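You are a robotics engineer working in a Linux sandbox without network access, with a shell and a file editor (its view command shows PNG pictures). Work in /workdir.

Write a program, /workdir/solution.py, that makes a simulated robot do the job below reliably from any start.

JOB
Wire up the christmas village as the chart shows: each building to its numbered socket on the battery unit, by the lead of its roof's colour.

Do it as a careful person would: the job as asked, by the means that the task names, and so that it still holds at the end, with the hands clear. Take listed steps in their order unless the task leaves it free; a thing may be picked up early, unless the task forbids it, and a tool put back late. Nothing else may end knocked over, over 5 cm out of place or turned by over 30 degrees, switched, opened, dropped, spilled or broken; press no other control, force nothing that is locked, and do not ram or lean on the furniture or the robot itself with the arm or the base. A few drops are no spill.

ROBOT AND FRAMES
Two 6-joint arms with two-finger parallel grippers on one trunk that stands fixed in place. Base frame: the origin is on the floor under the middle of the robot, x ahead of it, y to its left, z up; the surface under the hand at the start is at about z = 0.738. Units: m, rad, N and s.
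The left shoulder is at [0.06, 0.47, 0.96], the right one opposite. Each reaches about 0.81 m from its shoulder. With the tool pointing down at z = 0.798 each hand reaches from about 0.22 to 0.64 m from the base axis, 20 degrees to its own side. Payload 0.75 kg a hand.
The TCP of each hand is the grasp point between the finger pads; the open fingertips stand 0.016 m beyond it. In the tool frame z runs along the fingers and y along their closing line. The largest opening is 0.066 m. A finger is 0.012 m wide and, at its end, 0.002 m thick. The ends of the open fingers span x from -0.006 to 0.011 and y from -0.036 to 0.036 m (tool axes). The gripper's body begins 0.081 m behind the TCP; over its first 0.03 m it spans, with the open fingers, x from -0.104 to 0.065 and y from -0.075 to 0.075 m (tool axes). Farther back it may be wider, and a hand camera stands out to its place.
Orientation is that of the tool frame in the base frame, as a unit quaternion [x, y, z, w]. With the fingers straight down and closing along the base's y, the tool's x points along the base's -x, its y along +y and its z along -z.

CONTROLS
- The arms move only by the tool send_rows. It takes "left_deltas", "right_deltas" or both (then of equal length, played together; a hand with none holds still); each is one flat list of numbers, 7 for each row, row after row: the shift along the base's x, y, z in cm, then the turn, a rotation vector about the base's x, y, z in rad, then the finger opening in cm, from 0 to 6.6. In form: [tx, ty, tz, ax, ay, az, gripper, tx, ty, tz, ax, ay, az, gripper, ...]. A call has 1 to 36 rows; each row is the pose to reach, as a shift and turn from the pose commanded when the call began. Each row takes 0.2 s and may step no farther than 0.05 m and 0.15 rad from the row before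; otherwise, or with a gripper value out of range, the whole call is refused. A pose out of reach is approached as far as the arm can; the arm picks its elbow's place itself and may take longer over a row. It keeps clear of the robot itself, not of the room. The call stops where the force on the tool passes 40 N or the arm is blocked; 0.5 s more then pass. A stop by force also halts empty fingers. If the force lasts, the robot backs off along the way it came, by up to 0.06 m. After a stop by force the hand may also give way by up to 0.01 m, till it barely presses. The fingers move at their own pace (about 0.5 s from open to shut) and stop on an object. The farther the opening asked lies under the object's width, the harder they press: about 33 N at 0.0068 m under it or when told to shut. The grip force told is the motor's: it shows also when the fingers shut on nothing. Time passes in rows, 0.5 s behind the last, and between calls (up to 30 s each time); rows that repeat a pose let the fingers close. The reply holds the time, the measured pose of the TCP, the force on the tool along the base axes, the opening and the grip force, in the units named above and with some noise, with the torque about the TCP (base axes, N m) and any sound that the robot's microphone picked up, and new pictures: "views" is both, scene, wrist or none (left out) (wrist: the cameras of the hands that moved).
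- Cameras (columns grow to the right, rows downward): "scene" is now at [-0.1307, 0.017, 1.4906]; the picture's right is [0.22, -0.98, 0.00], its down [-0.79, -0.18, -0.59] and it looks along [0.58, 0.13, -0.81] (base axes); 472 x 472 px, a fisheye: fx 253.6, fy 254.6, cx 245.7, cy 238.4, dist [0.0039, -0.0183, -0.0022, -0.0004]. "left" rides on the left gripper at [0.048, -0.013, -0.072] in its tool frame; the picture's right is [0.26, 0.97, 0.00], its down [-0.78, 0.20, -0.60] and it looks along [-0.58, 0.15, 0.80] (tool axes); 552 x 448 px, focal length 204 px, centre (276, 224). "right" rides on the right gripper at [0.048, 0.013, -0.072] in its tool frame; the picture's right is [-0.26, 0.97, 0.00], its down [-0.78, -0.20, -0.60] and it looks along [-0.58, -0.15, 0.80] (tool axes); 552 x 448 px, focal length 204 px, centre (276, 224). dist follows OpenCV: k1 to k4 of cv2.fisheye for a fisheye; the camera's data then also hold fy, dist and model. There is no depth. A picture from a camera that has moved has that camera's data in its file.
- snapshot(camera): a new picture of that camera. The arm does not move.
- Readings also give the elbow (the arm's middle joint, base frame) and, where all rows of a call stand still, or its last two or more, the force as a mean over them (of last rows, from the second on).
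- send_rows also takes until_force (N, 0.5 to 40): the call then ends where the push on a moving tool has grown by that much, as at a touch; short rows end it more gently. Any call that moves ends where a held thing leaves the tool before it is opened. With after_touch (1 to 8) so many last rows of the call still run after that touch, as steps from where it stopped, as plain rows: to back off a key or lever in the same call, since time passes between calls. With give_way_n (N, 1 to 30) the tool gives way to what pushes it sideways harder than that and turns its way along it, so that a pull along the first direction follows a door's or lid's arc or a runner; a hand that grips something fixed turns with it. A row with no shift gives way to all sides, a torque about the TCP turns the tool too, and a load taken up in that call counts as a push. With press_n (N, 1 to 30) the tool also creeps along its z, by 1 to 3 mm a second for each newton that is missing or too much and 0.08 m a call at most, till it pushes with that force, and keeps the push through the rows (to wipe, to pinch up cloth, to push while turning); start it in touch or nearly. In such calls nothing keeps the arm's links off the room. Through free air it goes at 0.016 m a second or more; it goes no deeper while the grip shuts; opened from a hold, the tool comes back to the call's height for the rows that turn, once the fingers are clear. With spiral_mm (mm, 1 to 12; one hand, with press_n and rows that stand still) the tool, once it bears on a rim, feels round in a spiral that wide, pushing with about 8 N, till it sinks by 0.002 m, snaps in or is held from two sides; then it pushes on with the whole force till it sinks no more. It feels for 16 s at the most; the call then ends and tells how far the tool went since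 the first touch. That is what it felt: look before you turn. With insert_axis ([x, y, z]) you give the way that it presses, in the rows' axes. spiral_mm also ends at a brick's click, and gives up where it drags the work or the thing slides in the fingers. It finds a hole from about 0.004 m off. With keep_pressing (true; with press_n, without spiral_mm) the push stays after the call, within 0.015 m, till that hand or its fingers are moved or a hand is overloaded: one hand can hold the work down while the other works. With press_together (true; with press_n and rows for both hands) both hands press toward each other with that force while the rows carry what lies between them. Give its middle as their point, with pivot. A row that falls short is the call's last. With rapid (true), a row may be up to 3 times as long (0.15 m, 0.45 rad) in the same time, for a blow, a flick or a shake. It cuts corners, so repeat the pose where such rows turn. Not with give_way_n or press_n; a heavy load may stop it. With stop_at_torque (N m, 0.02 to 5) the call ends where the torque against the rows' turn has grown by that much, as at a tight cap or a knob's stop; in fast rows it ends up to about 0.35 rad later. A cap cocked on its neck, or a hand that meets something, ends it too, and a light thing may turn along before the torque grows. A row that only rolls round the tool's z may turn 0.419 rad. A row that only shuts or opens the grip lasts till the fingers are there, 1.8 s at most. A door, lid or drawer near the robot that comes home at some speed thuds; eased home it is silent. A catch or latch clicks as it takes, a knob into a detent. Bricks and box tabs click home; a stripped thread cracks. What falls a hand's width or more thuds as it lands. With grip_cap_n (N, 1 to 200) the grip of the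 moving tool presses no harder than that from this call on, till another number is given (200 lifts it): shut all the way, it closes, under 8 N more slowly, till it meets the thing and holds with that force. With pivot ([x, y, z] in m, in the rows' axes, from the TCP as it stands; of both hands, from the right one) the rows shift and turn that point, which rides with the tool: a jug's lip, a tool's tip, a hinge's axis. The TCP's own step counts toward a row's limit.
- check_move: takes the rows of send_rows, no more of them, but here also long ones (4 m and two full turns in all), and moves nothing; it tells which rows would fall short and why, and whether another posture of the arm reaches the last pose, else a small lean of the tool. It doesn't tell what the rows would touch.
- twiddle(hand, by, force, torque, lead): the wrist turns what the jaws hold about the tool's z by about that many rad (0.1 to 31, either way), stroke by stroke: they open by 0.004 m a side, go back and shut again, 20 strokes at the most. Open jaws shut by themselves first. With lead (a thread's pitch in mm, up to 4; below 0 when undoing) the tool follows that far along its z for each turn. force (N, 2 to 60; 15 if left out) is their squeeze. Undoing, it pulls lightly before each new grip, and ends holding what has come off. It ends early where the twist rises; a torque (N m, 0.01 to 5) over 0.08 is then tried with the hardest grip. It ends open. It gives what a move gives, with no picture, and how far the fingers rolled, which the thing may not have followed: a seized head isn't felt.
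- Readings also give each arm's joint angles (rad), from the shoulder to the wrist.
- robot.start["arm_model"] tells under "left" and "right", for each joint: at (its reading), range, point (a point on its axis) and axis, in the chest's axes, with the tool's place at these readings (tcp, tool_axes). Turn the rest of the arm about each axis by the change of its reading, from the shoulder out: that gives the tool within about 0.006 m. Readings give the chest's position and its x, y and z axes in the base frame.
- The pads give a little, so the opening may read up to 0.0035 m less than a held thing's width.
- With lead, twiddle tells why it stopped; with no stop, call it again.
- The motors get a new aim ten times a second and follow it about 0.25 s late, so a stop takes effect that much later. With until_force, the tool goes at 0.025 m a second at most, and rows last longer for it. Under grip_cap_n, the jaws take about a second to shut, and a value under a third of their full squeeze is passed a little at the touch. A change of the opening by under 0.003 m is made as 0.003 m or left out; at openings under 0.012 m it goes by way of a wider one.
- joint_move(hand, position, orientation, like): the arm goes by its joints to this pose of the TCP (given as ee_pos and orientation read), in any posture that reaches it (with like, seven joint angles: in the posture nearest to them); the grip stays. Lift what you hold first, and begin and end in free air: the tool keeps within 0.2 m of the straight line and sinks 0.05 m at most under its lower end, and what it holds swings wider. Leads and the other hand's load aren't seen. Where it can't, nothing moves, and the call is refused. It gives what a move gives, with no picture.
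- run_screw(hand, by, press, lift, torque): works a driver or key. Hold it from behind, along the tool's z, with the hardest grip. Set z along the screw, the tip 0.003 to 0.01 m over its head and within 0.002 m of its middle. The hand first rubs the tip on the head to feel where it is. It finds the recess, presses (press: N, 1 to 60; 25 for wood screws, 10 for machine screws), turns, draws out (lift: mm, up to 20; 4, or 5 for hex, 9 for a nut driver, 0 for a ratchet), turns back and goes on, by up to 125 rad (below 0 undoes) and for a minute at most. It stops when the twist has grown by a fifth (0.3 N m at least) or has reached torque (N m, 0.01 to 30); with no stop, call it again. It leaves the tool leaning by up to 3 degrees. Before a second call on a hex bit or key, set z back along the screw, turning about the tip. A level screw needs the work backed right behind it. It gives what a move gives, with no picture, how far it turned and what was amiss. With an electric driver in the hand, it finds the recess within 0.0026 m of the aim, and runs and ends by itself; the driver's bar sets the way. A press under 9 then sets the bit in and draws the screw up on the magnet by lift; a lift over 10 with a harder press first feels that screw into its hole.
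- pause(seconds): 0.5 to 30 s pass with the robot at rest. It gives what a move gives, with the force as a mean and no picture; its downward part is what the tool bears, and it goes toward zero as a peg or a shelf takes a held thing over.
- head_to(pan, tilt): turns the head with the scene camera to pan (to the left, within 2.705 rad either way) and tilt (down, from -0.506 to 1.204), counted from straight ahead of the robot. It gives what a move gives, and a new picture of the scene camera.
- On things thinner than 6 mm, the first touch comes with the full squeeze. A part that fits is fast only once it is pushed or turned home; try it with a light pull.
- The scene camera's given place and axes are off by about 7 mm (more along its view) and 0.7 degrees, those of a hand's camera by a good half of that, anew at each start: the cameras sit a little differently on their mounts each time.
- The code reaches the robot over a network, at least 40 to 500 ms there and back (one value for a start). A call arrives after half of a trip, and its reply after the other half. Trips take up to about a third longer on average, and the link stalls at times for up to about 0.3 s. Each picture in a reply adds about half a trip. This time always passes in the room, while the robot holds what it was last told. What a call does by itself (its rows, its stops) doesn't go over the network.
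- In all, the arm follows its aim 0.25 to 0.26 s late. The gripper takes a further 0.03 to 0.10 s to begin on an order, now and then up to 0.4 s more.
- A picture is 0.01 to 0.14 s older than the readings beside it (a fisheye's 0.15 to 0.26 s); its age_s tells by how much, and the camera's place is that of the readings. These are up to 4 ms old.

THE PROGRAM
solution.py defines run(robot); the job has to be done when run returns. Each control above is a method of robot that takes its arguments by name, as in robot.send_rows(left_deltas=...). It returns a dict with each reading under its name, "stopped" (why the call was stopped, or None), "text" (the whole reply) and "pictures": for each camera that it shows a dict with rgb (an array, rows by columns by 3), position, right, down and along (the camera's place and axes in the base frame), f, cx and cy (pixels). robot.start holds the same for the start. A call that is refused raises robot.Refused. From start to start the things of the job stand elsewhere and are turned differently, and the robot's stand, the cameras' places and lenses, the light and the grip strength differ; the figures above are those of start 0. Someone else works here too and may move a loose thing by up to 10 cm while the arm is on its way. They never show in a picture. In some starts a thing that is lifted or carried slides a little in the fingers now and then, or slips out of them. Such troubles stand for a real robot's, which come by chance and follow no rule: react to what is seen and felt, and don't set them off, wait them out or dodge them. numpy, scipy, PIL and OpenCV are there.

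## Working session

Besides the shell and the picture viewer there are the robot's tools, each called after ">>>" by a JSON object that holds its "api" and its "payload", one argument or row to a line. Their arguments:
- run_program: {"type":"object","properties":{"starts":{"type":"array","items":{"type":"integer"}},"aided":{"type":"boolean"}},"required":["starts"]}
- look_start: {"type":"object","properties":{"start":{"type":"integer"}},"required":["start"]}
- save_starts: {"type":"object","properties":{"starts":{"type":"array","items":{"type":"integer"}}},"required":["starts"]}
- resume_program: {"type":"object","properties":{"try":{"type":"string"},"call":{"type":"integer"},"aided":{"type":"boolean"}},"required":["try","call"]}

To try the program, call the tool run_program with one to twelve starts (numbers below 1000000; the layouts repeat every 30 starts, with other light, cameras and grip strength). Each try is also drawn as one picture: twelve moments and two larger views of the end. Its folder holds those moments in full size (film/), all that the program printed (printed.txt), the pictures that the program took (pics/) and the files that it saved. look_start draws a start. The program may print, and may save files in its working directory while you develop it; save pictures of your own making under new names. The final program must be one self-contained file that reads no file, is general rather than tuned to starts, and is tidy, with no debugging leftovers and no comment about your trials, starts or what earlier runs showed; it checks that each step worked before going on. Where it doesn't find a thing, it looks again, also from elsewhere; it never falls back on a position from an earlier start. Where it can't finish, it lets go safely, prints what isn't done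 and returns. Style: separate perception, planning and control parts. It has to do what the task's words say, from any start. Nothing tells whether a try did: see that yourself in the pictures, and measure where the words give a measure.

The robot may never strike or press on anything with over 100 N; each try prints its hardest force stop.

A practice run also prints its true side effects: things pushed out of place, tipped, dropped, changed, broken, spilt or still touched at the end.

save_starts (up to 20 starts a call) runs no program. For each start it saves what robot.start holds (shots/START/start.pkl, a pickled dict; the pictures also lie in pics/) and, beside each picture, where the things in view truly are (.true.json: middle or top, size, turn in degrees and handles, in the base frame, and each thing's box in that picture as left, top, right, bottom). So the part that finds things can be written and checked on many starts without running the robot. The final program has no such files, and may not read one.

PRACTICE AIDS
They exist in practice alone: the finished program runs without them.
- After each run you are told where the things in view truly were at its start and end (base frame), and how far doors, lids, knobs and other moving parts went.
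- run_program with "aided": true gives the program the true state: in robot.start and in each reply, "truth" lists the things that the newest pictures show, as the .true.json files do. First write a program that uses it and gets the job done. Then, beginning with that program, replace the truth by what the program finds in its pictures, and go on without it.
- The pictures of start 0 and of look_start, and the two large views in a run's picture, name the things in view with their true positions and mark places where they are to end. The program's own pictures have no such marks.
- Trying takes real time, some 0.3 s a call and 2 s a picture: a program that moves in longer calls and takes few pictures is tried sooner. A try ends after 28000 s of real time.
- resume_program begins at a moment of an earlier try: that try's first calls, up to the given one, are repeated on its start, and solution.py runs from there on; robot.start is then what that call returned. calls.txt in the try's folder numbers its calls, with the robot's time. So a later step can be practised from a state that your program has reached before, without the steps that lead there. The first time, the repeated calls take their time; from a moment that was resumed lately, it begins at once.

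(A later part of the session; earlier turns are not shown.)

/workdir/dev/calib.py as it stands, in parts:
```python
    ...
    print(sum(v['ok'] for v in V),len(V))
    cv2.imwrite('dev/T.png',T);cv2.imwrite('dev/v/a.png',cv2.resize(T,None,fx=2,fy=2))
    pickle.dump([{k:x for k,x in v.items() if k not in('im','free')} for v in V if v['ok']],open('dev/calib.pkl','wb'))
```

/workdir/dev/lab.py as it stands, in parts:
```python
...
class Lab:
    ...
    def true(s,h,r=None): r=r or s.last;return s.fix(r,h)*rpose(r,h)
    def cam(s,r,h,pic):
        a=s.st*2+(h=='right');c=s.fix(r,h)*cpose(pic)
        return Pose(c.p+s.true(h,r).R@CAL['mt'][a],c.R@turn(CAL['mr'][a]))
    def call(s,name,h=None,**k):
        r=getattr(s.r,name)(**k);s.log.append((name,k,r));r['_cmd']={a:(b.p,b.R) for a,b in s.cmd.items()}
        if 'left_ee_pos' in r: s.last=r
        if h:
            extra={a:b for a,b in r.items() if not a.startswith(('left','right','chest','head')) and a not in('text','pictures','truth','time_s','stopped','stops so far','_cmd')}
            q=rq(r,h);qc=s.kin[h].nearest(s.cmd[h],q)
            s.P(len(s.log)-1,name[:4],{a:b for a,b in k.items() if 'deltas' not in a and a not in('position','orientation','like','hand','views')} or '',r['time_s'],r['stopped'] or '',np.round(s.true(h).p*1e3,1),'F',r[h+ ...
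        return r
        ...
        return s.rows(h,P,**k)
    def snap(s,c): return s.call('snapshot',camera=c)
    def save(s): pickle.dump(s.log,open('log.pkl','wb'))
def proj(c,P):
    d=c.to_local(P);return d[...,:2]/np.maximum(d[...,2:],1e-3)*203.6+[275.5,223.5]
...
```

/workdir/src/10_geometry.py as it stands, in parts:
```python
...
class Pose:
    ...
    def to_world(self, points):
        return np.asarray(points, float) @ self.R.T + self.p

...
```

```bash
cd /workdir && d=$(ls -d runs/* | tail -1); echo $d; tail -21 $d/lab.txt | cut -c1-220; cat > dev/t.py <<E
import sys; sys.path.insert(0,'dev')
from lab import *
g=Lab(None,0)
L=pickle.load(open('$d/log.pkl','rb'))
xs=np.arange(-.12,.08,.001);ys=np.arange(-.09,.09,.001);zs=np.array([.014,.01,.005,0,-.01,-.02,-.03,-.04,-.05,-.06,-.07,-.08,-.09,-.10,-.11,-.12,-.13,-.15])
G=np.stack(np.meshgrid(zs,xs,ys,indexing='ij'),-1)[...,[1,2,0]];out=np.zeros(G.shape[:3]);ims=[]
for i,(n,k,r) in enumerate(L):
    if n=='snapshot':
        p=r['pictures']['left'];r=L[i-1][2];c=g.cam(r,'left',p);T=g.true('right',r);ims.append(p['rgb'][:300])
        uv=proj(c,T.to_world(G)).round().astype(int);ok=(uv[...,0]>=0)&(uv[...,0]<552)&(uv[...,1]>=0)&(uv[...,1]<448)
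        im=p['rgb'].astype(int);bright=(im.max(-1)>120)
        out+=ok&bright[uv[...,1].clip(0,447),uv[...,0].clip(0,551)]
T=[]
for z,o in zip(zs,out):
    t=cv2.cvtColor((np.minimum(o,2)*110).astype(np.uint8),cv2.COLOR_GRAY2BGR)
    t[::20,:,2]=255;t[:,10::20,2]=255;t[120]=t[:,90]=(0,200,0);t=cv2.resize(t,None,fx=1.5,fy=1.5);cv2.putText(t,str(z),(3,14),0,.5,(255,0,0),2);T.append(t)
M=np.vstack([np.hstack(T[i:i+6]) for i in (0,6,12)])
cv2.imwrite('dev/v/a.png',np.vstack([M,np.hstack([ims[0],ims[4],ims[9]])[:,:M.shape[1],::-1]]))
E
python3 dev/t.py
```

```text
runs/011_start0
46 send  47.6  [ 457.3    4.6 1087.7] F [-10.0, -5.9, -4.6] w 0.0245 0.1 cmd-q [ -66 -114  256   76 -748 1368] 
47 send  48.7  [ 457.3    4.6 1087.7] F [-10.6, -6.9, -3.9] w 0.0245 0.1 cmd-q [ -66 -114  256   76 -748 1368] 
     q [ 46.  10. 105.  60. -41.  46.] [ 46.  10. 105.  60. -41.  66.]
49 send  50.2  [ 457.3    4.6 1087.7] F [-10.0, -6.1, -4.5] w 0.0245 0.1 cmd-q [ -66 -114  256   76 -748 1717] 
50 send  51.4  [ 457.3    4.6 1087.7] F [-9.7, -6.4, -4.4] w 0.0245 0.1 cmd-q [ -66 -114  256   76 -748 1717] 
     q [ 46.  10. 105.  60. -41.  66.] [ 46.  10. 105.  60. -41.  86.]
52 send  52.9  [ 457.8    4.8 1087.6] F [-10.6, -5.7, -3.4] w 0.0245 0.1 cmd-q [ -66 -114  256   72 -748 2068] 
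53 send  54.0  [ 457.8    4.8 1087.6] F [-9.5, -6.3, -4.2] w 0.0245 0.1 cmd-q [ -66 -114  256   72 -748 2068] 
     q [ 46.  10. 105.  60. -41.  86.] [ 46.  10. 105.  60. -41. 106.]
55 send  55.5  [ 457.8    4.8 1087.6] F [-9.6, -5.4, -4.7] w 0.0245 0.1 cmd-q [ -66 -114  256   72 -748 2417] 
56 send  56.6  [ 457.8    4.8 1087.6] F [-10.5, -6.3, -4.8] w 0.0245 0.0 cmd-q [ -66 -114  256   72 -748 2417] 
     q [ 46.  10. 105.  60. -41. 106.] [ 21. -28. 130.   9.  61. -30.]
58 send  62.8 stopped in row 22 (left hand): the arm was blocked (hand on the other arm); the commanded pose is now the measured one [ 350.  -131.8 1044.4] F [-1.8, -4.9, -1.5] w 0.0231 0.1 cmd-q [-771 -687  782  806 -36
     q [ 40.  19.  85. -77. -37.  72.] [ 37. -13. 118.   5.  58.  -9.]
59 send  65.0  [ 424.    42.  1089.7] F [1.3, -2.7, -0.9] w 0.0 25.8 cmd-q [ -177  -329   251  1393  1048 -1378] 
     q [ 37. -13. 118.   5.  58.  -9.] [ 55.  32. 100. 132. -30. -95.]
60 send  66.3  [ 423.8   42.4 1089. ] F [-0.2, 0.5, 0.1] w 0.0 26.0 cmd-q [152 450 -58 530 560 211] 
61 send  70.5  [405.7  97.8 800.6] F [-2.2, 1.2, 0.2] w 0.0 25.5 cmd-q [ -130   992 -1099   821   609  -153] 
     err [-4.3  7.8  8.6] [ 0.8  -0.89 -0.45]
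62 send  71.5  [405.6  98.  792.6] F [-1.0, 1.6, 1.6] w 0.0 25.9 cmd-q [ -130  1010 -1144   834   626  -179] 
  want [-0.6   1.02  8.82]
```

View /workdir/dev/v/a.png

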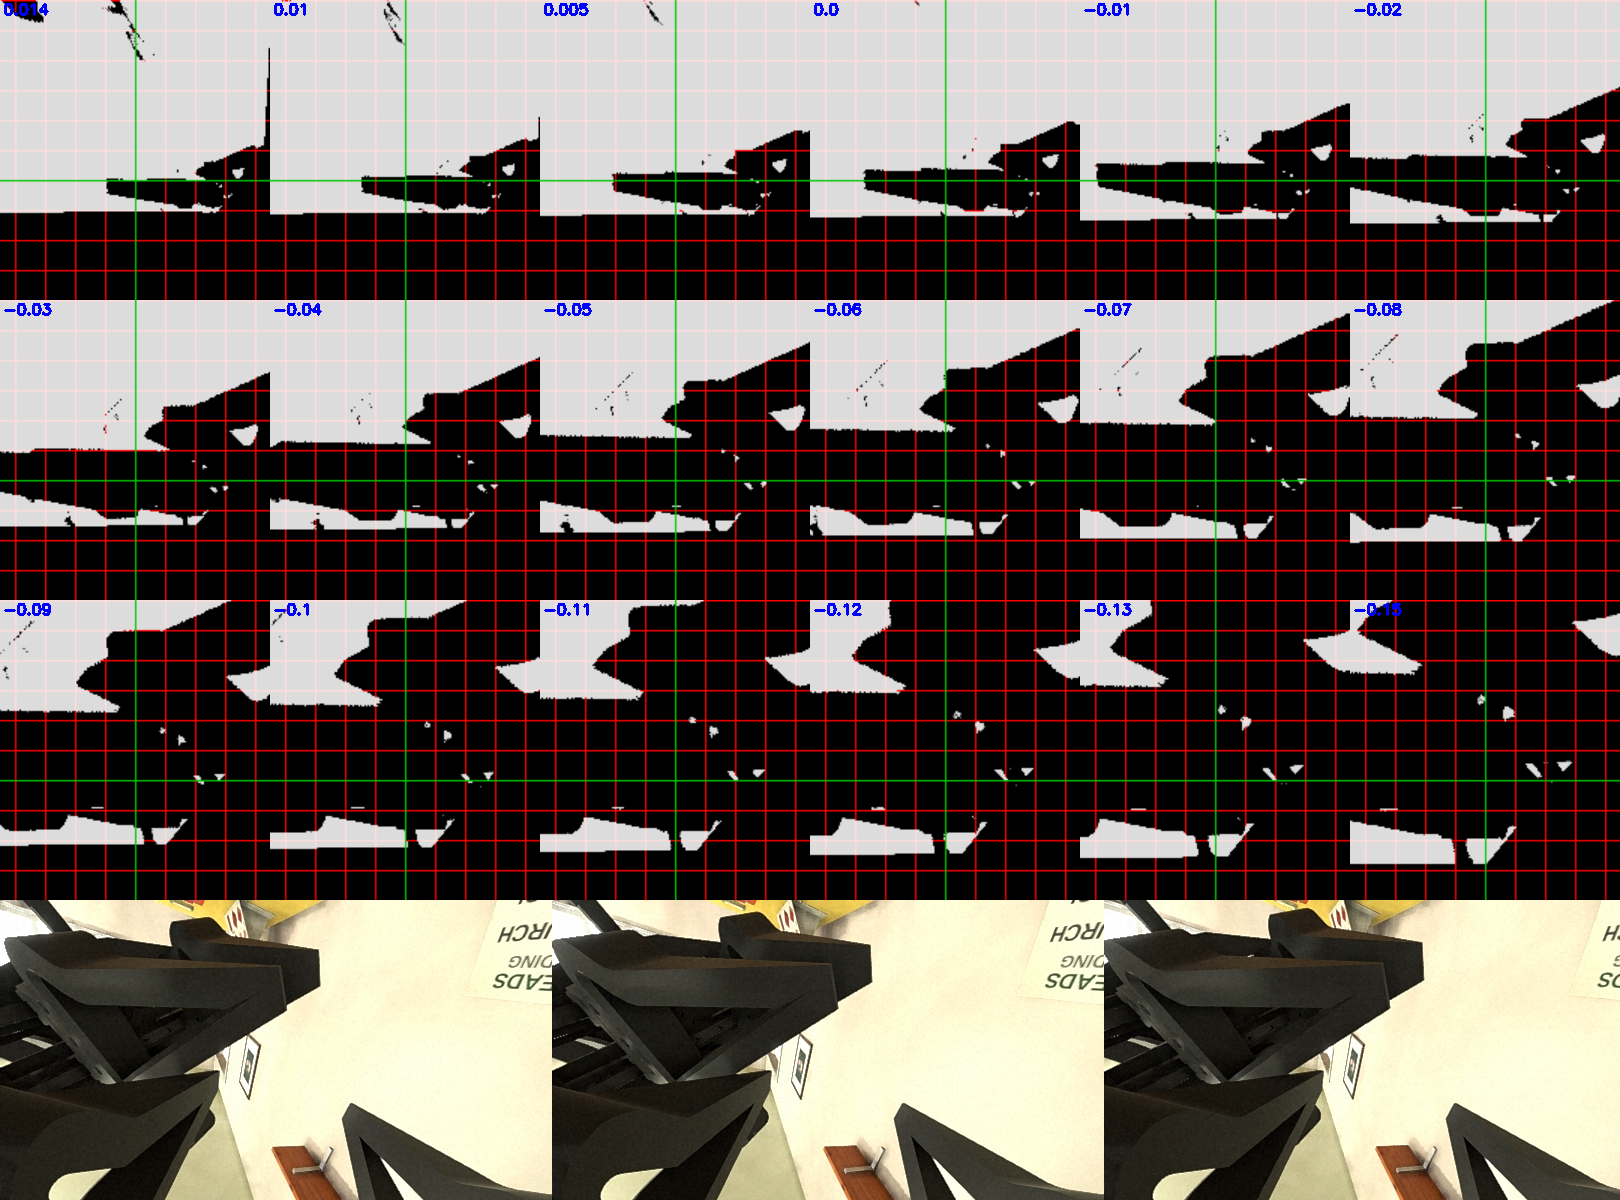

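```bash
cd /workdir; ls; ls dev src runs; cat src/10_geometry.py
```

```text
dev
pics
runs
shots
solution.py
src
start0
dev:
T.png
__pycache__
base.py
cal4.pkl
calib.pkl
calib.py
cam.py
e1.py
e2.py
fit.py
lab.py
mont.py
mont2.py
mv.py
t.py
v

runs:
002_start1
004_start0
005_start0
005_start1
005_start2
005_start3
006_start0
007_start0
008_start0
009_start0
010_start0
011_start0

src:
10_geometry.py
# ----------------------------------------------------------------------------
# Geometry and kinematics
# ----------------------------------------------------------------------------

UP = np.array([0.0, 0.0, 1.0])
SIDE = {"left": 1.0, "right": -1.0}
JOINTS = [0, 1, 3, 4, 5, 6]                 # the moving ones of the seven readings
UPPER_ARM = np.array([0.05955, 0.0, 0.3])
FOREARM = 0.3
WRIST_TO_TCP = 0.1997
TOOL_IN_WRIST = np.array([[0.0, 0, 1], [0, 1, 0], [-1, 0, 0]])


def unit(v):
    v = np.asarray(v, float)
    return v / np.linalg.norm(v, axis=-1, keepdims=True)


def turn(rotvec):
    return cv2.Rodrigues(np.asarray(rotvec, float))[0]


def rotvec_of(matrix):
    return Rotation.from_matrix(matrix).as_rotvec()


def heading(yaw):
    return np.array([np.cos(yaw), np.sin(yaw), 0.0])


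def yaw_of(v):
    return float(np.arctan2(v[1], v[0]))


def wrap(angle):
    return (angle + np.pi) % (2 * np.pi) - np.pi


def angle_between(a, b):
    return float(np.arccos(np.clip(unit(a) @ unit(b), -1, 1)))


class Pose:
    """A rigid frame: origin p, axes in the columns of R."""

    def __init__(self, p, R=None):
        self.p = np.array(p, float)
        self.R = np.eye(3) if R is None else np.array(R, float)

    @staticmethod
    def level(p, yaw):
        return Pose(p, turn(UP * yaw))

    def __mul__(self, other):
        return Pose(self.p + self.R @ other.p, self.R @ other.R)

    def inverse(self):
        return Pose(-self.R.T @ self.p, self.R.T)

    def to_world(self, points):
        return np.asarray(points, float) @ self.R.T + self.p

    def to_local(self, points):
        return (np.asarray(points, float) - self.p) @ self.R

    def shifted(self, by):
        return Pose(self.p + by, self.R)

    def toward(self, other, share):
        """The pose that lies this share of the way to the other one."""
        return Pose(self.p + share * (other.p - self.p),
                    turn(share * rotvec_of(other.R @ self.R.T)) @ self.R)

    @property
    def yaw(self):
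        return yaw_of(self.R[:, 0])


class Kinematics:
    """Waist, shoulder, elbow and a spherical wrist."""

    def __init__(self, hand, model, chest):
        self.sign = -SIDE[hand]
        self.shoulder = np.array(model["point"][1]) + np.round(chest, 3)
        self.limits = np.array(model["range"])[JOINTS]

    def chain(self, q):
        """The tool's pose, and each joint's axis and place."""
        s = self.sign
        waist = turn([0, 0, s * q[0]])
        upper = waist @ turn([0, q[1], 0])
        fore = upper @ turn([0, q[2] - np.pi / 2, 0])
        rolled = fore @ turn([s * q[3], 0, 0])
        bent = rolled @ turn([0, q[4], 0])
        elbow = self.shoulder + upper @ UPPER_ARM
        wrist = elbow + fore[:, 0] * FOREARM
        tool = Pose(wrist + bent[:, 0] * WRIST_TO_TCP, bent @ turn([s * q[5], 0, 0]) @ TOOL_IN_WRIST)
        axes = [s * UP, waist[:, 1], waist[:, 1], s * fore[:, 0], rolled[:, 1], s * bent[:, 0]]
        places = [self.shoulder, self.shoulder, elbow, wrist, wrist, wrist]
        return tool, np.array(axes), np.array(places)

    def forward(self, q):
        return self.chain(q)[0]

    def jacobian(self, q, point):
        """How a point that rides with the tool moves with each joint (3 x 6)."""
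        _, axes, places = self.chain(q)
        return np.cross(axes, point - places).T

    def postures(self, pose):
        """The two elbow-up postures that reach a pose (none if out of reach), limits aside."""
        s = self.sign
        v = pose.p - pose.R[:, 2] * WRIST_TO_TCP - self.shoulder
        reach, span, upper = np.hypot(v[0], v[1]), np.linalg.norm(v), np.linalg.norm(UPPER_ARM)
        if not 0.1 < span < upper + FOREARM - 0.002:
            return []
        rise = np.arctan2(v[2], reach) + np.arccos((upper**2 + span**2 - FOREARM**2) / (2 * upper * span))
        shoulder = np.arctan2(UPPER_ARM[2], UPPER_ARM[0]) - rise
        dip = np.arctan2(upper * np.sin(rise) - v[2], reach - upper * np.cos(rise))
        m = (turn(UP * yaw_of(v)) @ turn([0, dip, 0])).T @ pose.R @ TOOL_IN_WRIST.T
        bend = np.arccos(np.clip(m[0, 0], -1, 1))
        return [np.array([s * yaw_of(v), shoulder, dip - shoulder + np.pi / 2,
                          s * np.arctan2(k * m[1, 0], -k * m[2, 0]), k * bend,
                          s * np.arctan2(k * m[0, 1], k * m[0, 2])]) for k in (1, -1)]

    def nearest(self, pose, like):
        """The posture for a pose that continues from the given one."""
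        found = [like + wrap(q - like) for q in self.postures(pose)]
        return min(found, key=lambda q: np.abs(q - like).sum(), default=None)

    def margin(self, q):
        return float(np.minimum(q - self.limits[:, 0], self.limits[:, 1] - q).min())
```

```bash
cd /workdir; cat dev/lab.py; cat dev/cam.py; cat dev/mv.py
```

```text
import pickle, time, os, json
import numpy as np, cv2
from scipy.spatial.transform import Rotation
exec(open('/workdir/src/10_geometry.py').read())
np.set_printoptions(linewidth=200,suppress=True,precision=2)
def frame(z, x):
    z = unit(z); x = unit(x - z * (x @ z)); return np.column_stack([x, np.cross(z, x), z])
def pick_R(yaw, b):
    d = heading(yaw)
    return frame(d * np.cos(b) - UP * np.sin(b), d * np.sin(b) + UP * np.cos(b))
def plug_R(yaw, b):
    d = heading(yaw)
    return frame(d * np.sin(b) - UP * np.cos(b), -d * np.cos(b) - UP * np.sin(b))
def rpose(r,h): return Pose(r[h+'_ee_pos'],Rotation.from_quat(r[h+'_orientation']).as_matrix())
def rq(r,h): return np.array(r[h+'_joint angles'])[JOINTS]
def cpose(p): return Pose(p['position'],Rotation.from_matrix(np.column_stack([p['right'],p['down'],p['along']])).as_matrix())
CAL=pickle.load(open('/workdir/dev/cal4.pkl','rb'))
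class Lab:
    def __init__(s,robot,start):
        s.r=robot;s.st=start;s0=pickle.load(open(f'/workdir/shots/{start}/start.pkl','rb'))
        s.kin={h:Kinematics(h,s0['arm_model'][h],s0['chest position']) for h in SIDE}
        s.off={h:CAL['off'][start*2+(h=='right')] for h in SIDE}
        if robot:
            s.last=robot.start;s.log=[('start',{},robot.start)];s.out=open('lab.txt','w')
            s.cmd={h:rpose(s.last,h) for h in SIDE}
            s.grip={h:s.last[h+'_grip_width']*100 if s.last[h+'_finger_force']<3 else 0 for h in SIDE}
    def P(s,*a): print(*a,file=s.out,flush=True)
    def fix(s,r,h): q=rq(r,h);return s.kin[h].forward(q+s.off[h])*s.kin[h].forward(q).inverse()
    def true(s,h,r=None): r=r or s.last;return s.fix(r,h)*rpose(r,h)
    def cam(s,r,h,pic):
        a=s.st*2+(h=='right');c=s.fix(r,h)*cpose(pic)
        return Pose(c.p+s.true(h,r).R@CAL['mt'][a],c.R@turn(CAL['mr'][a]))
    def call(s,name,h=None,**k):
        r=getattr(s.r,name)(**k);s.log.append((name,k,r));r['_cmd']={a:(b.p,b.R) for a,b in s.cmd.items()}
        if 'left_ee_pos' in r: s.last=r
        if h:
            extra={a:b for a,b in r.items() if not a.startswith(('left','right','chest','head')) and a not in('text','pictures','truth','time_s','stopped','stops so far','_cmd')}
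            q=rq(r,h);qc=s.kin[h].nearest(s.cmd[h],q)
            s.P(len(s.log)-1,name[:4],{a:b for a,b in k.items() if 'deltas' not in a and a not in('position','orientation','like','hand','views')} or '',r['time_s'],r['stopped'] or '',np.round(s.true(h).p*1e3,1),'F',r[h+'_contact_force'],'w',r[h+'_grip_width'],r[h+'_finger_force'],'cmd-q',np.round((qc-q)*1e3).astype(int),extra or '')
        return r
    def rows(s,h,poses,grip=None,**k):
        if grip is not None: s.grip[h]=grip
        c=s.cmd[h];rows=[]
        for p in poses: rows+=[*(100*(p.p-c.p)),*rotvec_of(p.R@c.R.T),min(6.6,s.grip[h])]
        s.cmd[h]=poses[-1]
        return s.call('send_rows',h,**{h+'_deltas':[float(x) for x in rows]},**k)
    def tocmd(s,h,pose):
        q=s.kin[h].nearest(pose,rq(s.last,h)+s.off[h]);return s.kin[h].forward(q-s.off[h])
    def line(s,h,goal,speed=0.02,hold=0,n=None,**k):
        c=s.cmd[h];n=n or int(max(1,np.ceil(np.linalg.norm(goal.p-c.p)/speed),np.ceil(np.linalg.norm(rotvec_of(goal.R@c.R.T))/0.12)))
        return s.rows(h,[c.toward(goal,i/n) for i in range(1,n+1)]+[goal]*hold,**k)
    def step(s,h,d,**k): return s.line(h,s.cmd[h].shifted(np.array(d)),**k)
    def goto(s,h,pose,**k):
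        g=s.tocmd(h,pose);m=rpose(s.last,h);c=s.cmd[h]
        r=s.line(h,Pose(c.p+g.p-m.p,g.R@m.R.T@c.R),**k);t=s.true(h)
        s.P('     err',np.round((t.p-pose.p)*1e3,1),np.degrees(rotvec_of(t.R@pose.R.T)));return r
    def jmove(s,h,pose,flip=None):
        kin=s.kin[h];q0=rq(s.last,h);Q=[q-s.off[h] for q in kin.postures(pose)]
        q=min([q for q in Q if kin.margin(q)>0.05],key=lambda q:abs(q-q0).sum()) if flip is None else Q[flip]
        c=s.cmd[h]=kin.forward(q);s.P('     q',np.degrees(q).round())
        return s.call('joint_move',h,hand=h,position=c.p.tolist(),orientation=Rotation.from_matrix(c.R).as_quat().tolist(),like=np.insert(q,2,0).tolist())
    def restore(s,run,n):
        for name,k,r in pickle.load(open(f'/workdir/runs/{run}/log.pkl','rb'))[:n+1]:
            if '_cmd' in r: s.cmd={h:Pose(*v) for h,v in r['_cmd'].items()};continue
            if name=='joint_move': s.cmd[k['hand']]=Pose(k['position'],Rotation.from_quat(k['orientation']).as_matrix())
            for h in SIDE:
                if h+'_deltas' in k:
                    d=np.array(k[h+'_deltas'][-7:]);c=s.cmd[h];s.cmd[h]=Pose(c.p+d[:3]/100,turn(d[3:6])@c.R)
    def jrows(s,h,pose,flip=None,**k):
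        kin=s.kin[h];q0=kin.nearest(s.cmd[h],rq(s.last,h));Q=[q-s.off[h] for q in kin.postures(pose)]
        q=min([q for q in Q if kin.margin(q)>0.05],key=lambda q:abs(q-q0).sum()) if flip is None else Q[flip]
        s.P('     q',np.degrees(q0).round(),np.degrees(q).round())
        for n in range(1,100):
            P=[kin.forward(q0+(q-q0)*i/n) for i in range(n+1)]
            if all(np.linalg.norm(a.p-b.p)<.04 and np.linalg.norm(rotvec_of(a.R@b.R.T))<.14 for a,b in zip(P,P[1:])) and abs(q-q0).max()/n<.15: break
        P=P[1:]
        while len(P)>36: s.rows(h,P[:36]);P=P[36:]
        return s.rows(h,P,**k)
    def snap(s,c): return s.call('snapshot',camera=c)
    def save(s): pickle.dump(s.log,open('log.pkl','wb'))
def proj(c,P):
    d=c.to_local(P);return d[...,:2]/np.maximum(d[...,2:],1e-3)*203.6+[275.5,223.5]
def ortho(im,c,z,x0,x1,y0,y1,res):
    X,Y=np.meshgrid(np.arange(x1,x0,-res),np.arange(y1,y0,-res),indexing='ij')
    uv=proj(c,np.stack([X,Y,X*0+z],-1)).astype(np.float32);return cv2.remap(im,uv[...,0],uv[...,1],cv2.INTER_CUBIC)
import numpy as np,cv2
def project(p,P):
    P=np.asarray(P,float); d=P-p['position']
    x=d@p['right'];y=d@p['down'];z=d@p['along']
    if p.get('model')=='fisheye':
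        r=np.hypot(x,y);th=np.arctan2(r,z);k=p['dist']
        td=th*(1+k[0]*th**2+k[1]*th**4+k[2]*th**6+k[3]*th**8)
        s=td/np.maximum(r,1e-9)
        return np.stack([p['cx']+p['f']*x*s,p['cy']+p['fy']*y*s],-1)
    return np.stack([p['cx']+p['f']*x/z,p['cy']+p['f']*y/z],-1)
def ortho(p,z,x0=0.15,x1=0.8,y0=-0.62,y1=0.62,res=0.002):
    xs=np.arange(x1,x0,-res);ys=np.arange(y1,y0,-res)
    X,Y=np.meshgrid(xs,ys,indexing='ij')
    uv=project(p,np.stack([X,Y,np.full_like(X,z)],-1)).astype(np.float32)
    return cv2.remap(p['rgb'],uv[...,0],uv[...,1],cv2.INTER_CUBIC)
#!/usr/bin/env python3
"""mv.py out cols scale files..."""
import sys,numpy as np,cv2,os
out,cols,sc=sys.argv[1],int(sys.argv[2]),float(sys.argv[3])
ims=[]
for f in sys.argv[4:]:
    crop=None
    if '@' in f: f,c=f.split('@'); crop=list(map(int,c.split(',')))
    im=cv2.imread(f)
    if crop: im=im[crop[1]:crop[3],crop[0]:crop[2]]
    im=cv2.resize(im,None,fx=sc,fy=sc,interpolation=cv2.INTER_CUBIC if sc>1 else cv2.INTER_AREA)
    cv2.putText(im,os.path.basename(f)[:-4],(4,16),0,0.55,(0,255,255),1,cv2.LINE_AA)
    ims.append(im)
H=max(i.shape[0] for i in ims);W=max(i.shape[1] for i in ims)
rows=(len(ims)+cols-1)//cols
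M=np.zeros((rows*H,cols*W,3),np.uint8)
for k,i in enumerate(ims): M[k//cols*H:k//cols*H+i.shape[0],k%cols*W:k%cols*W+i.shape[1]]=i
cv2.imwrite('/workdir/dev/v/'+out+'.png',M)
```

View /workdir/start0/pics/000_scene.png

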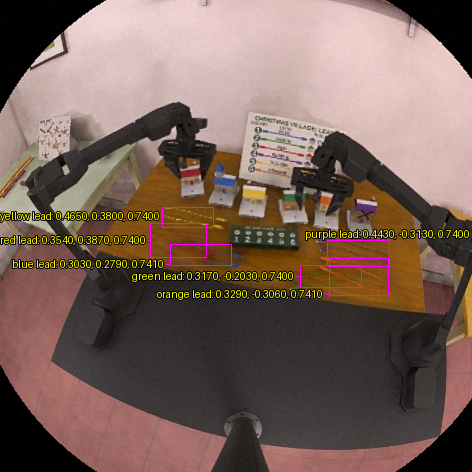

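```bash
cd /workdir; for r in 004_start0 006_start0 007_start0 008_start0 009_start0 010_start0; do echo $r; ls runs/$r/pics | grep png | tr '\n' ' '; echo; done; cat dev/fit.py; python3 -c "
import json;print(json.dumps(json.load(open('shots/0/pics/000_scene.true.json')))[:3500])"
```

```text
004_start0
000_left.png 000_right.png 000_scene.png 001_scene.png 003_left.png 006_right.png 007_left.png 008_left.png 008_scene.png 009_right.png 010_left.png 015_left.png 016_left.png 018_left.png 018_scene.png 019_left.png 020_left.png 020_scene.png 021_right.png 
006_start0
000_left.png 000_right.png 000_scene.png 004_left.png 005_left.png 013_left.png 015_right.png 016_left.png 017_left.png 018_right.png 022_left.png 023_right.png 075_left.png 076_left.png 077_right.png 
007_start0
000_left.png 000_right.png 000_scene.png 010_left.png 011_left.png 019_left.png 020_right.png 021_left.png 022_left.png 023_right.png 
008_start0
028_left.png 028_scene.png 029_left.png 030_right.png 031_left.png 033_left.png 035_right.png 
009_start0
038_right.png 039_left.png 040_left.png 042_right.png 043_left.png 044_left.png 045_left.png 046_left.png 048_left.png 049_left.png 050_left.png 
010_start0
041_left.png 043_left.png 044_left.png 046_left.png 047_left.png 049_left.png 
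import sys; sys.path.insert(0,'dev')
from base import *
from scipy.optimize import least_squares
np.set_printoptions(linewidth=200,suppress=True,precision=2)
V=pickle.load(open('dev/calib.pkl','rb'))
def Rx(a): return Rot.from_rotvec(np.outer(a,[1,0,0])).as_matrix()
def Ry(a): return Rot.from_rotvec(np.outer(a,[0,1,0])).as_matrix()
def Rz(a): return Rot.from_rotvec(np.outer(a,[0,0,1])).as_matrix()
TOOL=np.array([[0,0,1.],[0,1,0],[-1,0,0]])
def fk(q,sd):
    m=-sd
    p0=np.c_[0.06+0*sd,0.47*sd,0.96+0*sd]
    R0=Rz(m*q[:,0]);R1=R0@Ry(q[:,1]);p2=p0+R1@[0.05955,0,0.3]
    R2=R1@Ry(q[:,2]-np.pi/2);R3=R2@Rx(m*q[:,3]);p4=p2+R2@[0.3,0,0];R4=R3@Ry(q[:,4]);R5=R4@Rx(m*q[:,5])
    p=p4+R5@[0.1997,0,0]
    ax=[R0[:,:,2]*m[:,None],R1[:,:,1],R2[:,:,1],R3[:,:,0]*m[:,None],R4[:,:,1],R5[:,:,0]*m[:,None]];pt=[p0,p0,p2,p4,p4,p4]
    ms=[(1,0.793,p0+R1@[.0207,0,.226]),(2,0.322,p2+R2@[.1057,0,0]),(3,0.415,p2+R2@[.2513,0,0]),(4,.115,p4+R4@[.0467,0,.0106]),(5,.42,p4+R5@[.094,0,.034]),(5,.17,p4+R5@[.145,0,0])]
    tau=np.stack([sum(mm*np.einsum('ij,ij->i',np.cross(c-pt[j],[0,0,-9.81]),ax[j]) for k,mm,c in ms if k>=j) for j in range(6)],1)
    return p,R5@TOOL,tau
sd=np.array([SIDE[v['h']] for v in V]);Q=np.array([v['r'][v['h']+'_joint angles'] for v in V])[:,[0,1,3,4,5,6]]
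p,R,tau=fk(Q,sd)
P0=np.array([v['r'][v['h']+'_ee_pos'] for v in V]);RR=Rot.from_quat([v['r'][v['h']+'_orientation'] for v in V]).as_matrix()
print('fk check',(p-P0).mean(0)*1e3,(p-P0).std(0)*1e3,np.degrees(Rot.from_matrix(R.transpose(0,2,1)@RR).as_rotvec()).std(0))
C0=np.array([v['RB']@v['c0']+v['B'] for v in V]);RC0=np.array([v['RB']@v['R0'] for v in V])
mc=np.einsum('nji,nj->ni',RR,C0-P0);mR=RR.transpose(0,2,1)@RC0
np.set_printoptions(precision=4)
for s in (1,-1): print(mc[sd==s].mean(0),mc[sd==s].std(0),mR[sd==s].mean(0).T)
np.set_printoptions(precision=2)
print('tau',tau.mean(0),tau.std(0))
arm=np.array([v['s']*2+(v['h']=='right') for v in V]);st=arm//2
vi=np.concatenate([[k]*len(v['P']) for k,v in enumerate(V)]);PP=np.vstack([v['P'] for v in V]);UU=np.vstack([v['U'] for v in V])
B=np.array([v['B'] for v in V]);RB=np.array([v['RB'] for v in V])
blocks=dict(off=((8,6),.05),mr=((8,3),.007),mt=((8,3),.004),sag=((8,6),1e-7),back=((8,6),1e-7),bt=((4,3),.0001),by=((4,),.005),A=((2,3),.05),f=((8,),1e-7),c=((8,2),1e-7),k=((8,),1e-7))
def unpack(x):
    o={};i=0
    for k,(sh,sg) in blocks.items(): n=int(np.prod(sh));o[k]=x[i:i+n].reshape(sh)*sg;i+=n
    return o
def cams(o):
    dq=o['off'][arm]+o['sag'][arm]*tau+o['back'][arm]*np.tanh(tau/0.01)
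    p1,R1,_=fk(Q+dq,sd);D=R1@R.transpose(0,2,1)
    c=p1+np.einsum('nij,nj->ni',D,C0-p)+np.einsum('nij,nj->ni',R1,o['mt'][arm]);Rc=D@RC0@Rot.from_rotvec(o['mr'][arm]).as_matrix()
    return c,Rc
def world(o):
    Pl=PP.copy();Pl[:,:2]+=PP[:,:2]@o['A'][:,:2].T+o['A'][:,2]*0.05
    return np.einsum('nij,nj->ni',(RB@Rz(o['by'][st]))[vi],Pl)+(B+o['bt'][st])[vi]
def pr(o,W,c,Rc,a):
    d=np.einsum('nji,nj->ni',Rc,W-c);n=d[:,:2]/d[:,2:]
    return n*203.6*(1+o['f'][a]+o['k'][a]*(n**2).sum(1))[:,None]+[275.5,223.5]+o['c'][a]
def f(x):
    o=unpack(x);c,Rc=cams(o)
    return np.r_[(pr(o,world(o),c[vi],Rc[vi],arm[vi])-UU).ravel(),x*0.7]
n=sum(int(np.prod(s)) for s,_ in blocks.values())
x=np.zeros(n)
for it in range(9):
    r=f(x);J=np.stack([(f(x+1e-4*e)-r)/1e-4 for e in np.eye(n)],1)
    w=np.ones(len(r));w[:-n]=1/np.sqrt(1+(r[:-n]/max(1,20/2**it))**2)
    x-=np.linalg.lstsq(J*w[:,None],r*w,rcond=None)[0]
o=unpack(x);r=f(x)[:-n];print('px',np.percentile(abs(r),[50,68,90,98]))
for k,v in o.items(): print(k);print(np.degrees(v) if k in('off','mr','sag','back','by') else v*1e3 if k in('mt','bt') else v*100 if k in 'Afk' else v)
c,Rc=cams(o);W=world(o);E=[]
for k,v in enumerate(V):
    m=vi==k;N=m.sum()
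    s=least_squares(lambda y:(pr(o,W[m],c[k]+y[3:],np.tile(rotm(y[:3])@Rc[k],(N,1,1)),arm[vi][m])-UU[m]).ravel(),np.zeros(6))
    E.append(np.r_[np.degrees(s.x[:3]),1e3*(s.x[3:]+np.cross(s.x[:3],p[k]-C0[k]))])
print('resid',np.percentile(np.abs(E),[50,68,90],axis=0))
pickle.dump(o,open('dev/cal4.pkl','wb'))
{"time_s": 0.0, "things": [{"name": "red lead", "centre": [0.354, 0.387, 0.74], "corners": [[0.329, 0.25, 0.743], [0.405, 0.496, 0.739], [0.377, 0.508, 0.739], [0.294, 0.262, 0.743]], "top_z": 0.743, "box": [150, 223, 206, 257]}, {"name": "red plug", "centre": [0.287, 0.242, 0.744], "size": [0.012, 0.012, 0.046], "yaw": 162.0, "tilt": 90, "foot_top_z": [0.737, 0.75]}, {"name": "red plug", "centre": [0.323, 0.231, 0.744], "size": [0.012, 0.012, 0.046], "yaw": 162.0, "tilt": 90, "foot_top_z": [0.738, 0.749]}, {"name": "blue lead", "centre": [0.303, 0.279, 0.741], "corners": [[0.29, 0.16, 0.743], [0.329, 0.159, 0.743], [0.32, 0.376, 0.742], [0.276, 0.376, 0.739]], "top_z": 0.743, "box": [170, 244, 231, 265]}, {"name": "blue plug", "centre": [0.289, 0.14, 0.744], "size": [0.012, 0.012, 0.046], "yaw": 178.0, "tilt": 90, "foot_top_z": [0.737, 0.75]}, {"name": "blue plug", "centre": [0.328, 0.138, 0.744], "size": [0.012, 0.012, 0.046], "yaw": 178.0, "tilt": 90, "foot_top_z": [0.737, 0.75]}, {"name": "yellow lead", "centre": [0.465, 0.38, 0.74], "corners": [[0.439, 0.259, 0.743], [0.476, 0.257, 0.743], [0.49, 0.486, 0.739], [0.456, 0.487, 0.739]], "top_z": 0.743, "box": [162, 207, 213, 227]}, {"name": "yellow plug", "centre": [0.438, 0.239, 0.744], "size": [0.012, 0.012, 0.046], "yaw": 176.0, "tilt": 90, "foot_top_z": [0.737, 0.75]}, {"name": "yellow plug", "centre": [0.474, 0.236, 0.744], "size": [0.012, 0.012, 0.046], "yaw": 176.0, "tilt": 90, "foot_top_z": [0.737, 0.75]},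 {"name": "green lead", "centre": [0.317, -0.203, 0.74], "corners": [[0.341, -0.309, 0.739], [0.37, -0.295, 0.739], [0.289, -0.083, 0.743], [0.254, -0.097, 0.743]], "top_z": 0.743, "box": [300, 265, 361, 287]}, {"name": "green plug", "centre": [0.246, -0.078, 0.744], "size": [0.012, 0.012, 0.046], "yaw": 23.0, "tilt": 90, "foot_top_z": [0.738, 0.75]}, {"name": "green plug", "centre": [0.281, -0.064, 0.744], "size": [0.012, 0.012, 0.046], "yaw": 23.0, "tilt": 90, "foot_top_z": [0.738, 0.75]}, {"name": "orange lead", "centre": [0.329, -0.306, 0.741], "corners": [[0.321, -0.41, 0.739], [0.378, -0.191, 0.743], [0.333, -0.184, 0.744], [0.292, -0.407, 0.739]], "top_z": 0.744, "box": [329, 258, 388, 295]}, {"name": "orange plug", "centre": [0.339, -0.164, 0.744], "size": [0.012, 0.012, 0.046], "yaw": -15.0, "tilt": 90, "foot_top_z": [0.737, 0.75]}, {"name": "orange plug", "centre": [0.38, -0.17, 0.744], "size": [0.012, 0.012, 0.046], "yaw": -5.0, "tilt": 90, "foot_top_z": [0.737, 0.75]}, {"name": "purple lead", "centre": [0.443, -0.313, 0.74], "corners": [[0.445, -0.433, 0.739], [0.464, -0.171, 0.743], [0.43, -0.187, 0.743], [0.414, -0.43, 0.739]], "top_z": 0.743, "box": [327, 240, 389, 266]}]}
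```

```bash
cd /workdir; python3 dev/mv.py a 2 1 start0/pics/000_left.png start0/pics/000_right.png shots/1/pics/000_left.png shots/1/pics/000_right.png; cat dev/calib.py
```

```text
import sys; sys.path.insert(0,'dev')
from base import *
from cam import *
from scipy.optimize import least_squares
from scipy.ndimage import map_coordinates
TR={0:(0.416,0.058,0.774,8),1:(0.382,-0.113,0.777,10),2:(0.462,0.058,0.766,-10),3:(0.435,-0.005,0.782,-9)}
K=np.array([[203.6,0,275.5],[0,203.6,223.5],[0,0,1]])
res=0.0005
def grid(mx,my,res=res):
    xs=np.arange(mx,-mx-1e-9,-res);ys=np.arange(my,-my-1e-9,-res)
    X,Y=np.meshgrid(xs,ys,indexing='ij');return np.stack([X,Y,X*0],-1)
def proj(R,c,P):
    d=(P-c)@R; z=np.maximum(d[...,2:],1e-3); return d[...,:2]/z*203.6+K[:2,2]
def rect(im,R,c,G):
    uv=proj(R,c,G).astype(np.float32)
    return cv2.remap(im,uv[...,0],uv[...,1],cv2.INTER_CUBIC),(uv[...,0]>1)&(uv[...,0]<550)&(uv[...,1]>1)&(uv[...,1]<446)
def pnp(P,uv,R,c):
    f=lambda x:(proj(R@rotm(x[:3]),c+x[3:],P)-uv).ravel()
    s=least_squares(f,np.zeros(6),loss='soft_l1',f_scale=0.3);return R@rotm(s.x[:3]),c+s.x[3:],s.fun.reshape(-1,2)
def views(s):
    L=pickle.load(open(f'runs/005_start{s}/log.pkl','rb'))
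    B=np.array(TR[s][:3]);RB=rotm([0,0,np.radians(TR[s][3])]);out=[]
    for i,(n,a,r) in enumerate(L):
        if n=='send_rows' and r.get('pictures'):
            for h,p in r['pictures'].items():
                R=Rot.from_matrix(np.column_stack([p['right'],p['down'],p['along']])).as_matrix()
                out.append(dict(s=s,i=i,h=h,im=p['rgb'],R0=RB.T@R,c0=RB.T@(p['position']-B),r={k:v for k,v in r.items() if k not in('pictures','truth')},B=B,RB=RB,model=L[0][2]['arm_model'][h],qprev=L[i-2][2].get(h+'_joint angles')))
    for h in SIDE:
        mx=np.percentile([cv2.cvtColor(v['im'],cv2.COLOR_RGB2GRAY) for v in out if v['h']==h],70,axis=0)
        for v in out:
            if v['h']==h: v['free']=cv2.erode((mx>mx[:100].mean()*0.62).astype(np.uint8),np.ones((5,5)))
    return out
if __name__=='__main__':
    V=views(0); v=[v for v in V if v['i']==159][0]
    px=np.array([[1117,1076],[1368,1032],[1377,1110],[1132,1154]])-[1080,1000]
    W=np.c_[0.52-px[:,1]*.001,0.24-px[:,0]*.001,[0.774]*4]
    uv=proj(v['R0'],v['c0'],(W-v['B'])@v['RB'])
    R,c,e=pnp(np.array([[.04,.125,0],[.04,-.125,0],[-.04,-.125,0],[-.04,.125,0]]),uv,v['R0'],v['c0']);print(e)
    G=grid(0.038,0.122);GB=grid(0.038+.08,0.122+.06,0.001)
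    gray=lambda v:v['im'].astype(np.float32).min(-1)
    T=rect(gray(v),R,c,G)[0]
    for s in (1,2,3): V+=views(s)
    cen=[(x,y) for y in np.linspace(.1,-.1,6) for x in (0.004,-0.023)]+[(0.027,y) for y in np.linspace(.06,-.06,5)]
    def refine(v,R,c,rad):
        g=gray(v);P=[];U=[]
        for x,y in cen:
            hx=0.009 if x>0.02 else 0.013
            i=int(round((0.038-x)/res));j=int(round((0.122-y)/res));a=int(hx/res);b=28
            t=T[i-a:i+a+1,j-b:j+b+1]
            gg=grid(hx+rad*res,(b+rad)*res)+[x,y,0]
            o,m=rect(g,R,c,gg); fr=rect(v['free'],R,c,gg)[0]
            if not (m&(fr>0))[rad:-rad,rad:-rad].all(): continue
            n=cv2.matchTemplate(o,t,cv2.TM_CCOEFF_NORMED);_,mx,_,(jj,ii)=cv2.minMaxLoc(n)
            if mx<0.6 or not(0<ii<n.shape[0]-1 and 0<jj<n.shape[1]-1): continue
            sub=lambda a,b,c:0.5*(a-c)/(a-2*b+c)
            di=ii-rad+sub(*n[ii-1:ii+2,jj]);dj=jj-rad+sub(*n[ii,jj-1:jj+2])
            P.append([x,y,0]);U.append(proj(R,c,np.array([x-di*res,y-dj*res,0])))
        if len(P)<7: return None
        R,c,e=pnp(np.array(P),np.array(U),R,c)
        return R,c,e,np.array(P),np.array(U)
    for it in range(2):
        acc=0;wt=0
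        for v in V:
            if it==0:
                o,m=rect(gray(v),v['R0'],v['c0'],GB);best=(0,)
                o=np.minimum(o,np.percentile(o,97))
                for sx in (0.75,0.88,1,1.13,1.3):
                  for sy in (0.85,0.9,0.95,1,1.05,1.1,1.16):
                    for an in (-9,-6,-3,0,3,6,9):
                        A=rotm([0,0,np.radians(an)])[:2,:2]@np.diag([sy,sx])/4;sz=np.array([int(122*sy),int(38*sx)])
                        M=np.c_[A,(sz-1)/2-A@[244,76]]
                        t=cv2.warpAffine(cv2.GaussianBlur(T,(0,0),2),M,tuple(sz),borderValue=float(np.median(T)))
                        n=cv2.matchTemplate(cv2.GaussianBlur(o,(0,0),1)[::2,::2],t,cv2.TM_CCOEFF_NORMED);_,mx,_,l=cv2.minMaxLoc(n)
                        if mx>best[0]: best=(mx,M,l)
                _,M,l=best
                ij=np.array([[40,20],[448,20],[40,130],[448,130],[244,76]]);q=(ij@M[:,:2].T+M[:,2]+l)*2
                P=G[ij[:,1],ij[:,0]];W=np.c_[0.118-q[:,1]*.001,0.182-q[:,0]*.001,q[:,0]*0]
                v['R'],v['c'],_=pnp(P,proj(v['R0'],v['c0'],W),v['R0'],v['c0'])
            r=None
            for rad in (16,8,4):
                r=refine(v,v['R'],v['c'],rad)
                if r is None: break
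                v['R'],v['c'],e,v['P'],v['U']=r
            v['ok']=r is not None and np.sqrt((e**2).mean())<0.4
            if it: print(v['s'],v['i'],v['h'],v['ok'],r and (len(e),round(np.sqrt((e**2).mean()),2)),np.round(np.degrees(rotv(v['R']@v['R0'].T)),1),np.round(1000*(v['c']-v['c0']))) if v['i']%20==1 else 0
            if v['ok'] and v['c'][2]/np.linalg.norm(v['c'])>0.8:
                o,m=rect(gray(v),v['R'],v['c'],G);m=m&(rect(v['free'],v['R'],v['c'],G)[0]>0)
                lo,hi=np.percentile(o[m],[40,97]);w=m/np.linalg.norm(v['c'])**4
                acc=acc+w*(o-lo)/(hi-lo);wt=wt+w
        T=(acc/wt*200+30).astype(np.float32)
    print(sum(v['ok'] for v in V),len(V))
    cv2.imwrite('dev/T.png',T);cv2.imwrite('dev/v/a.png',cv2.resize(T,None,fx=2,fy=2))
    pickle.dump([{k:x for k,x in v.items() if k not in('im','free')} for v in V if v['ok']],open('dev/calib.pkl','wb'))
```

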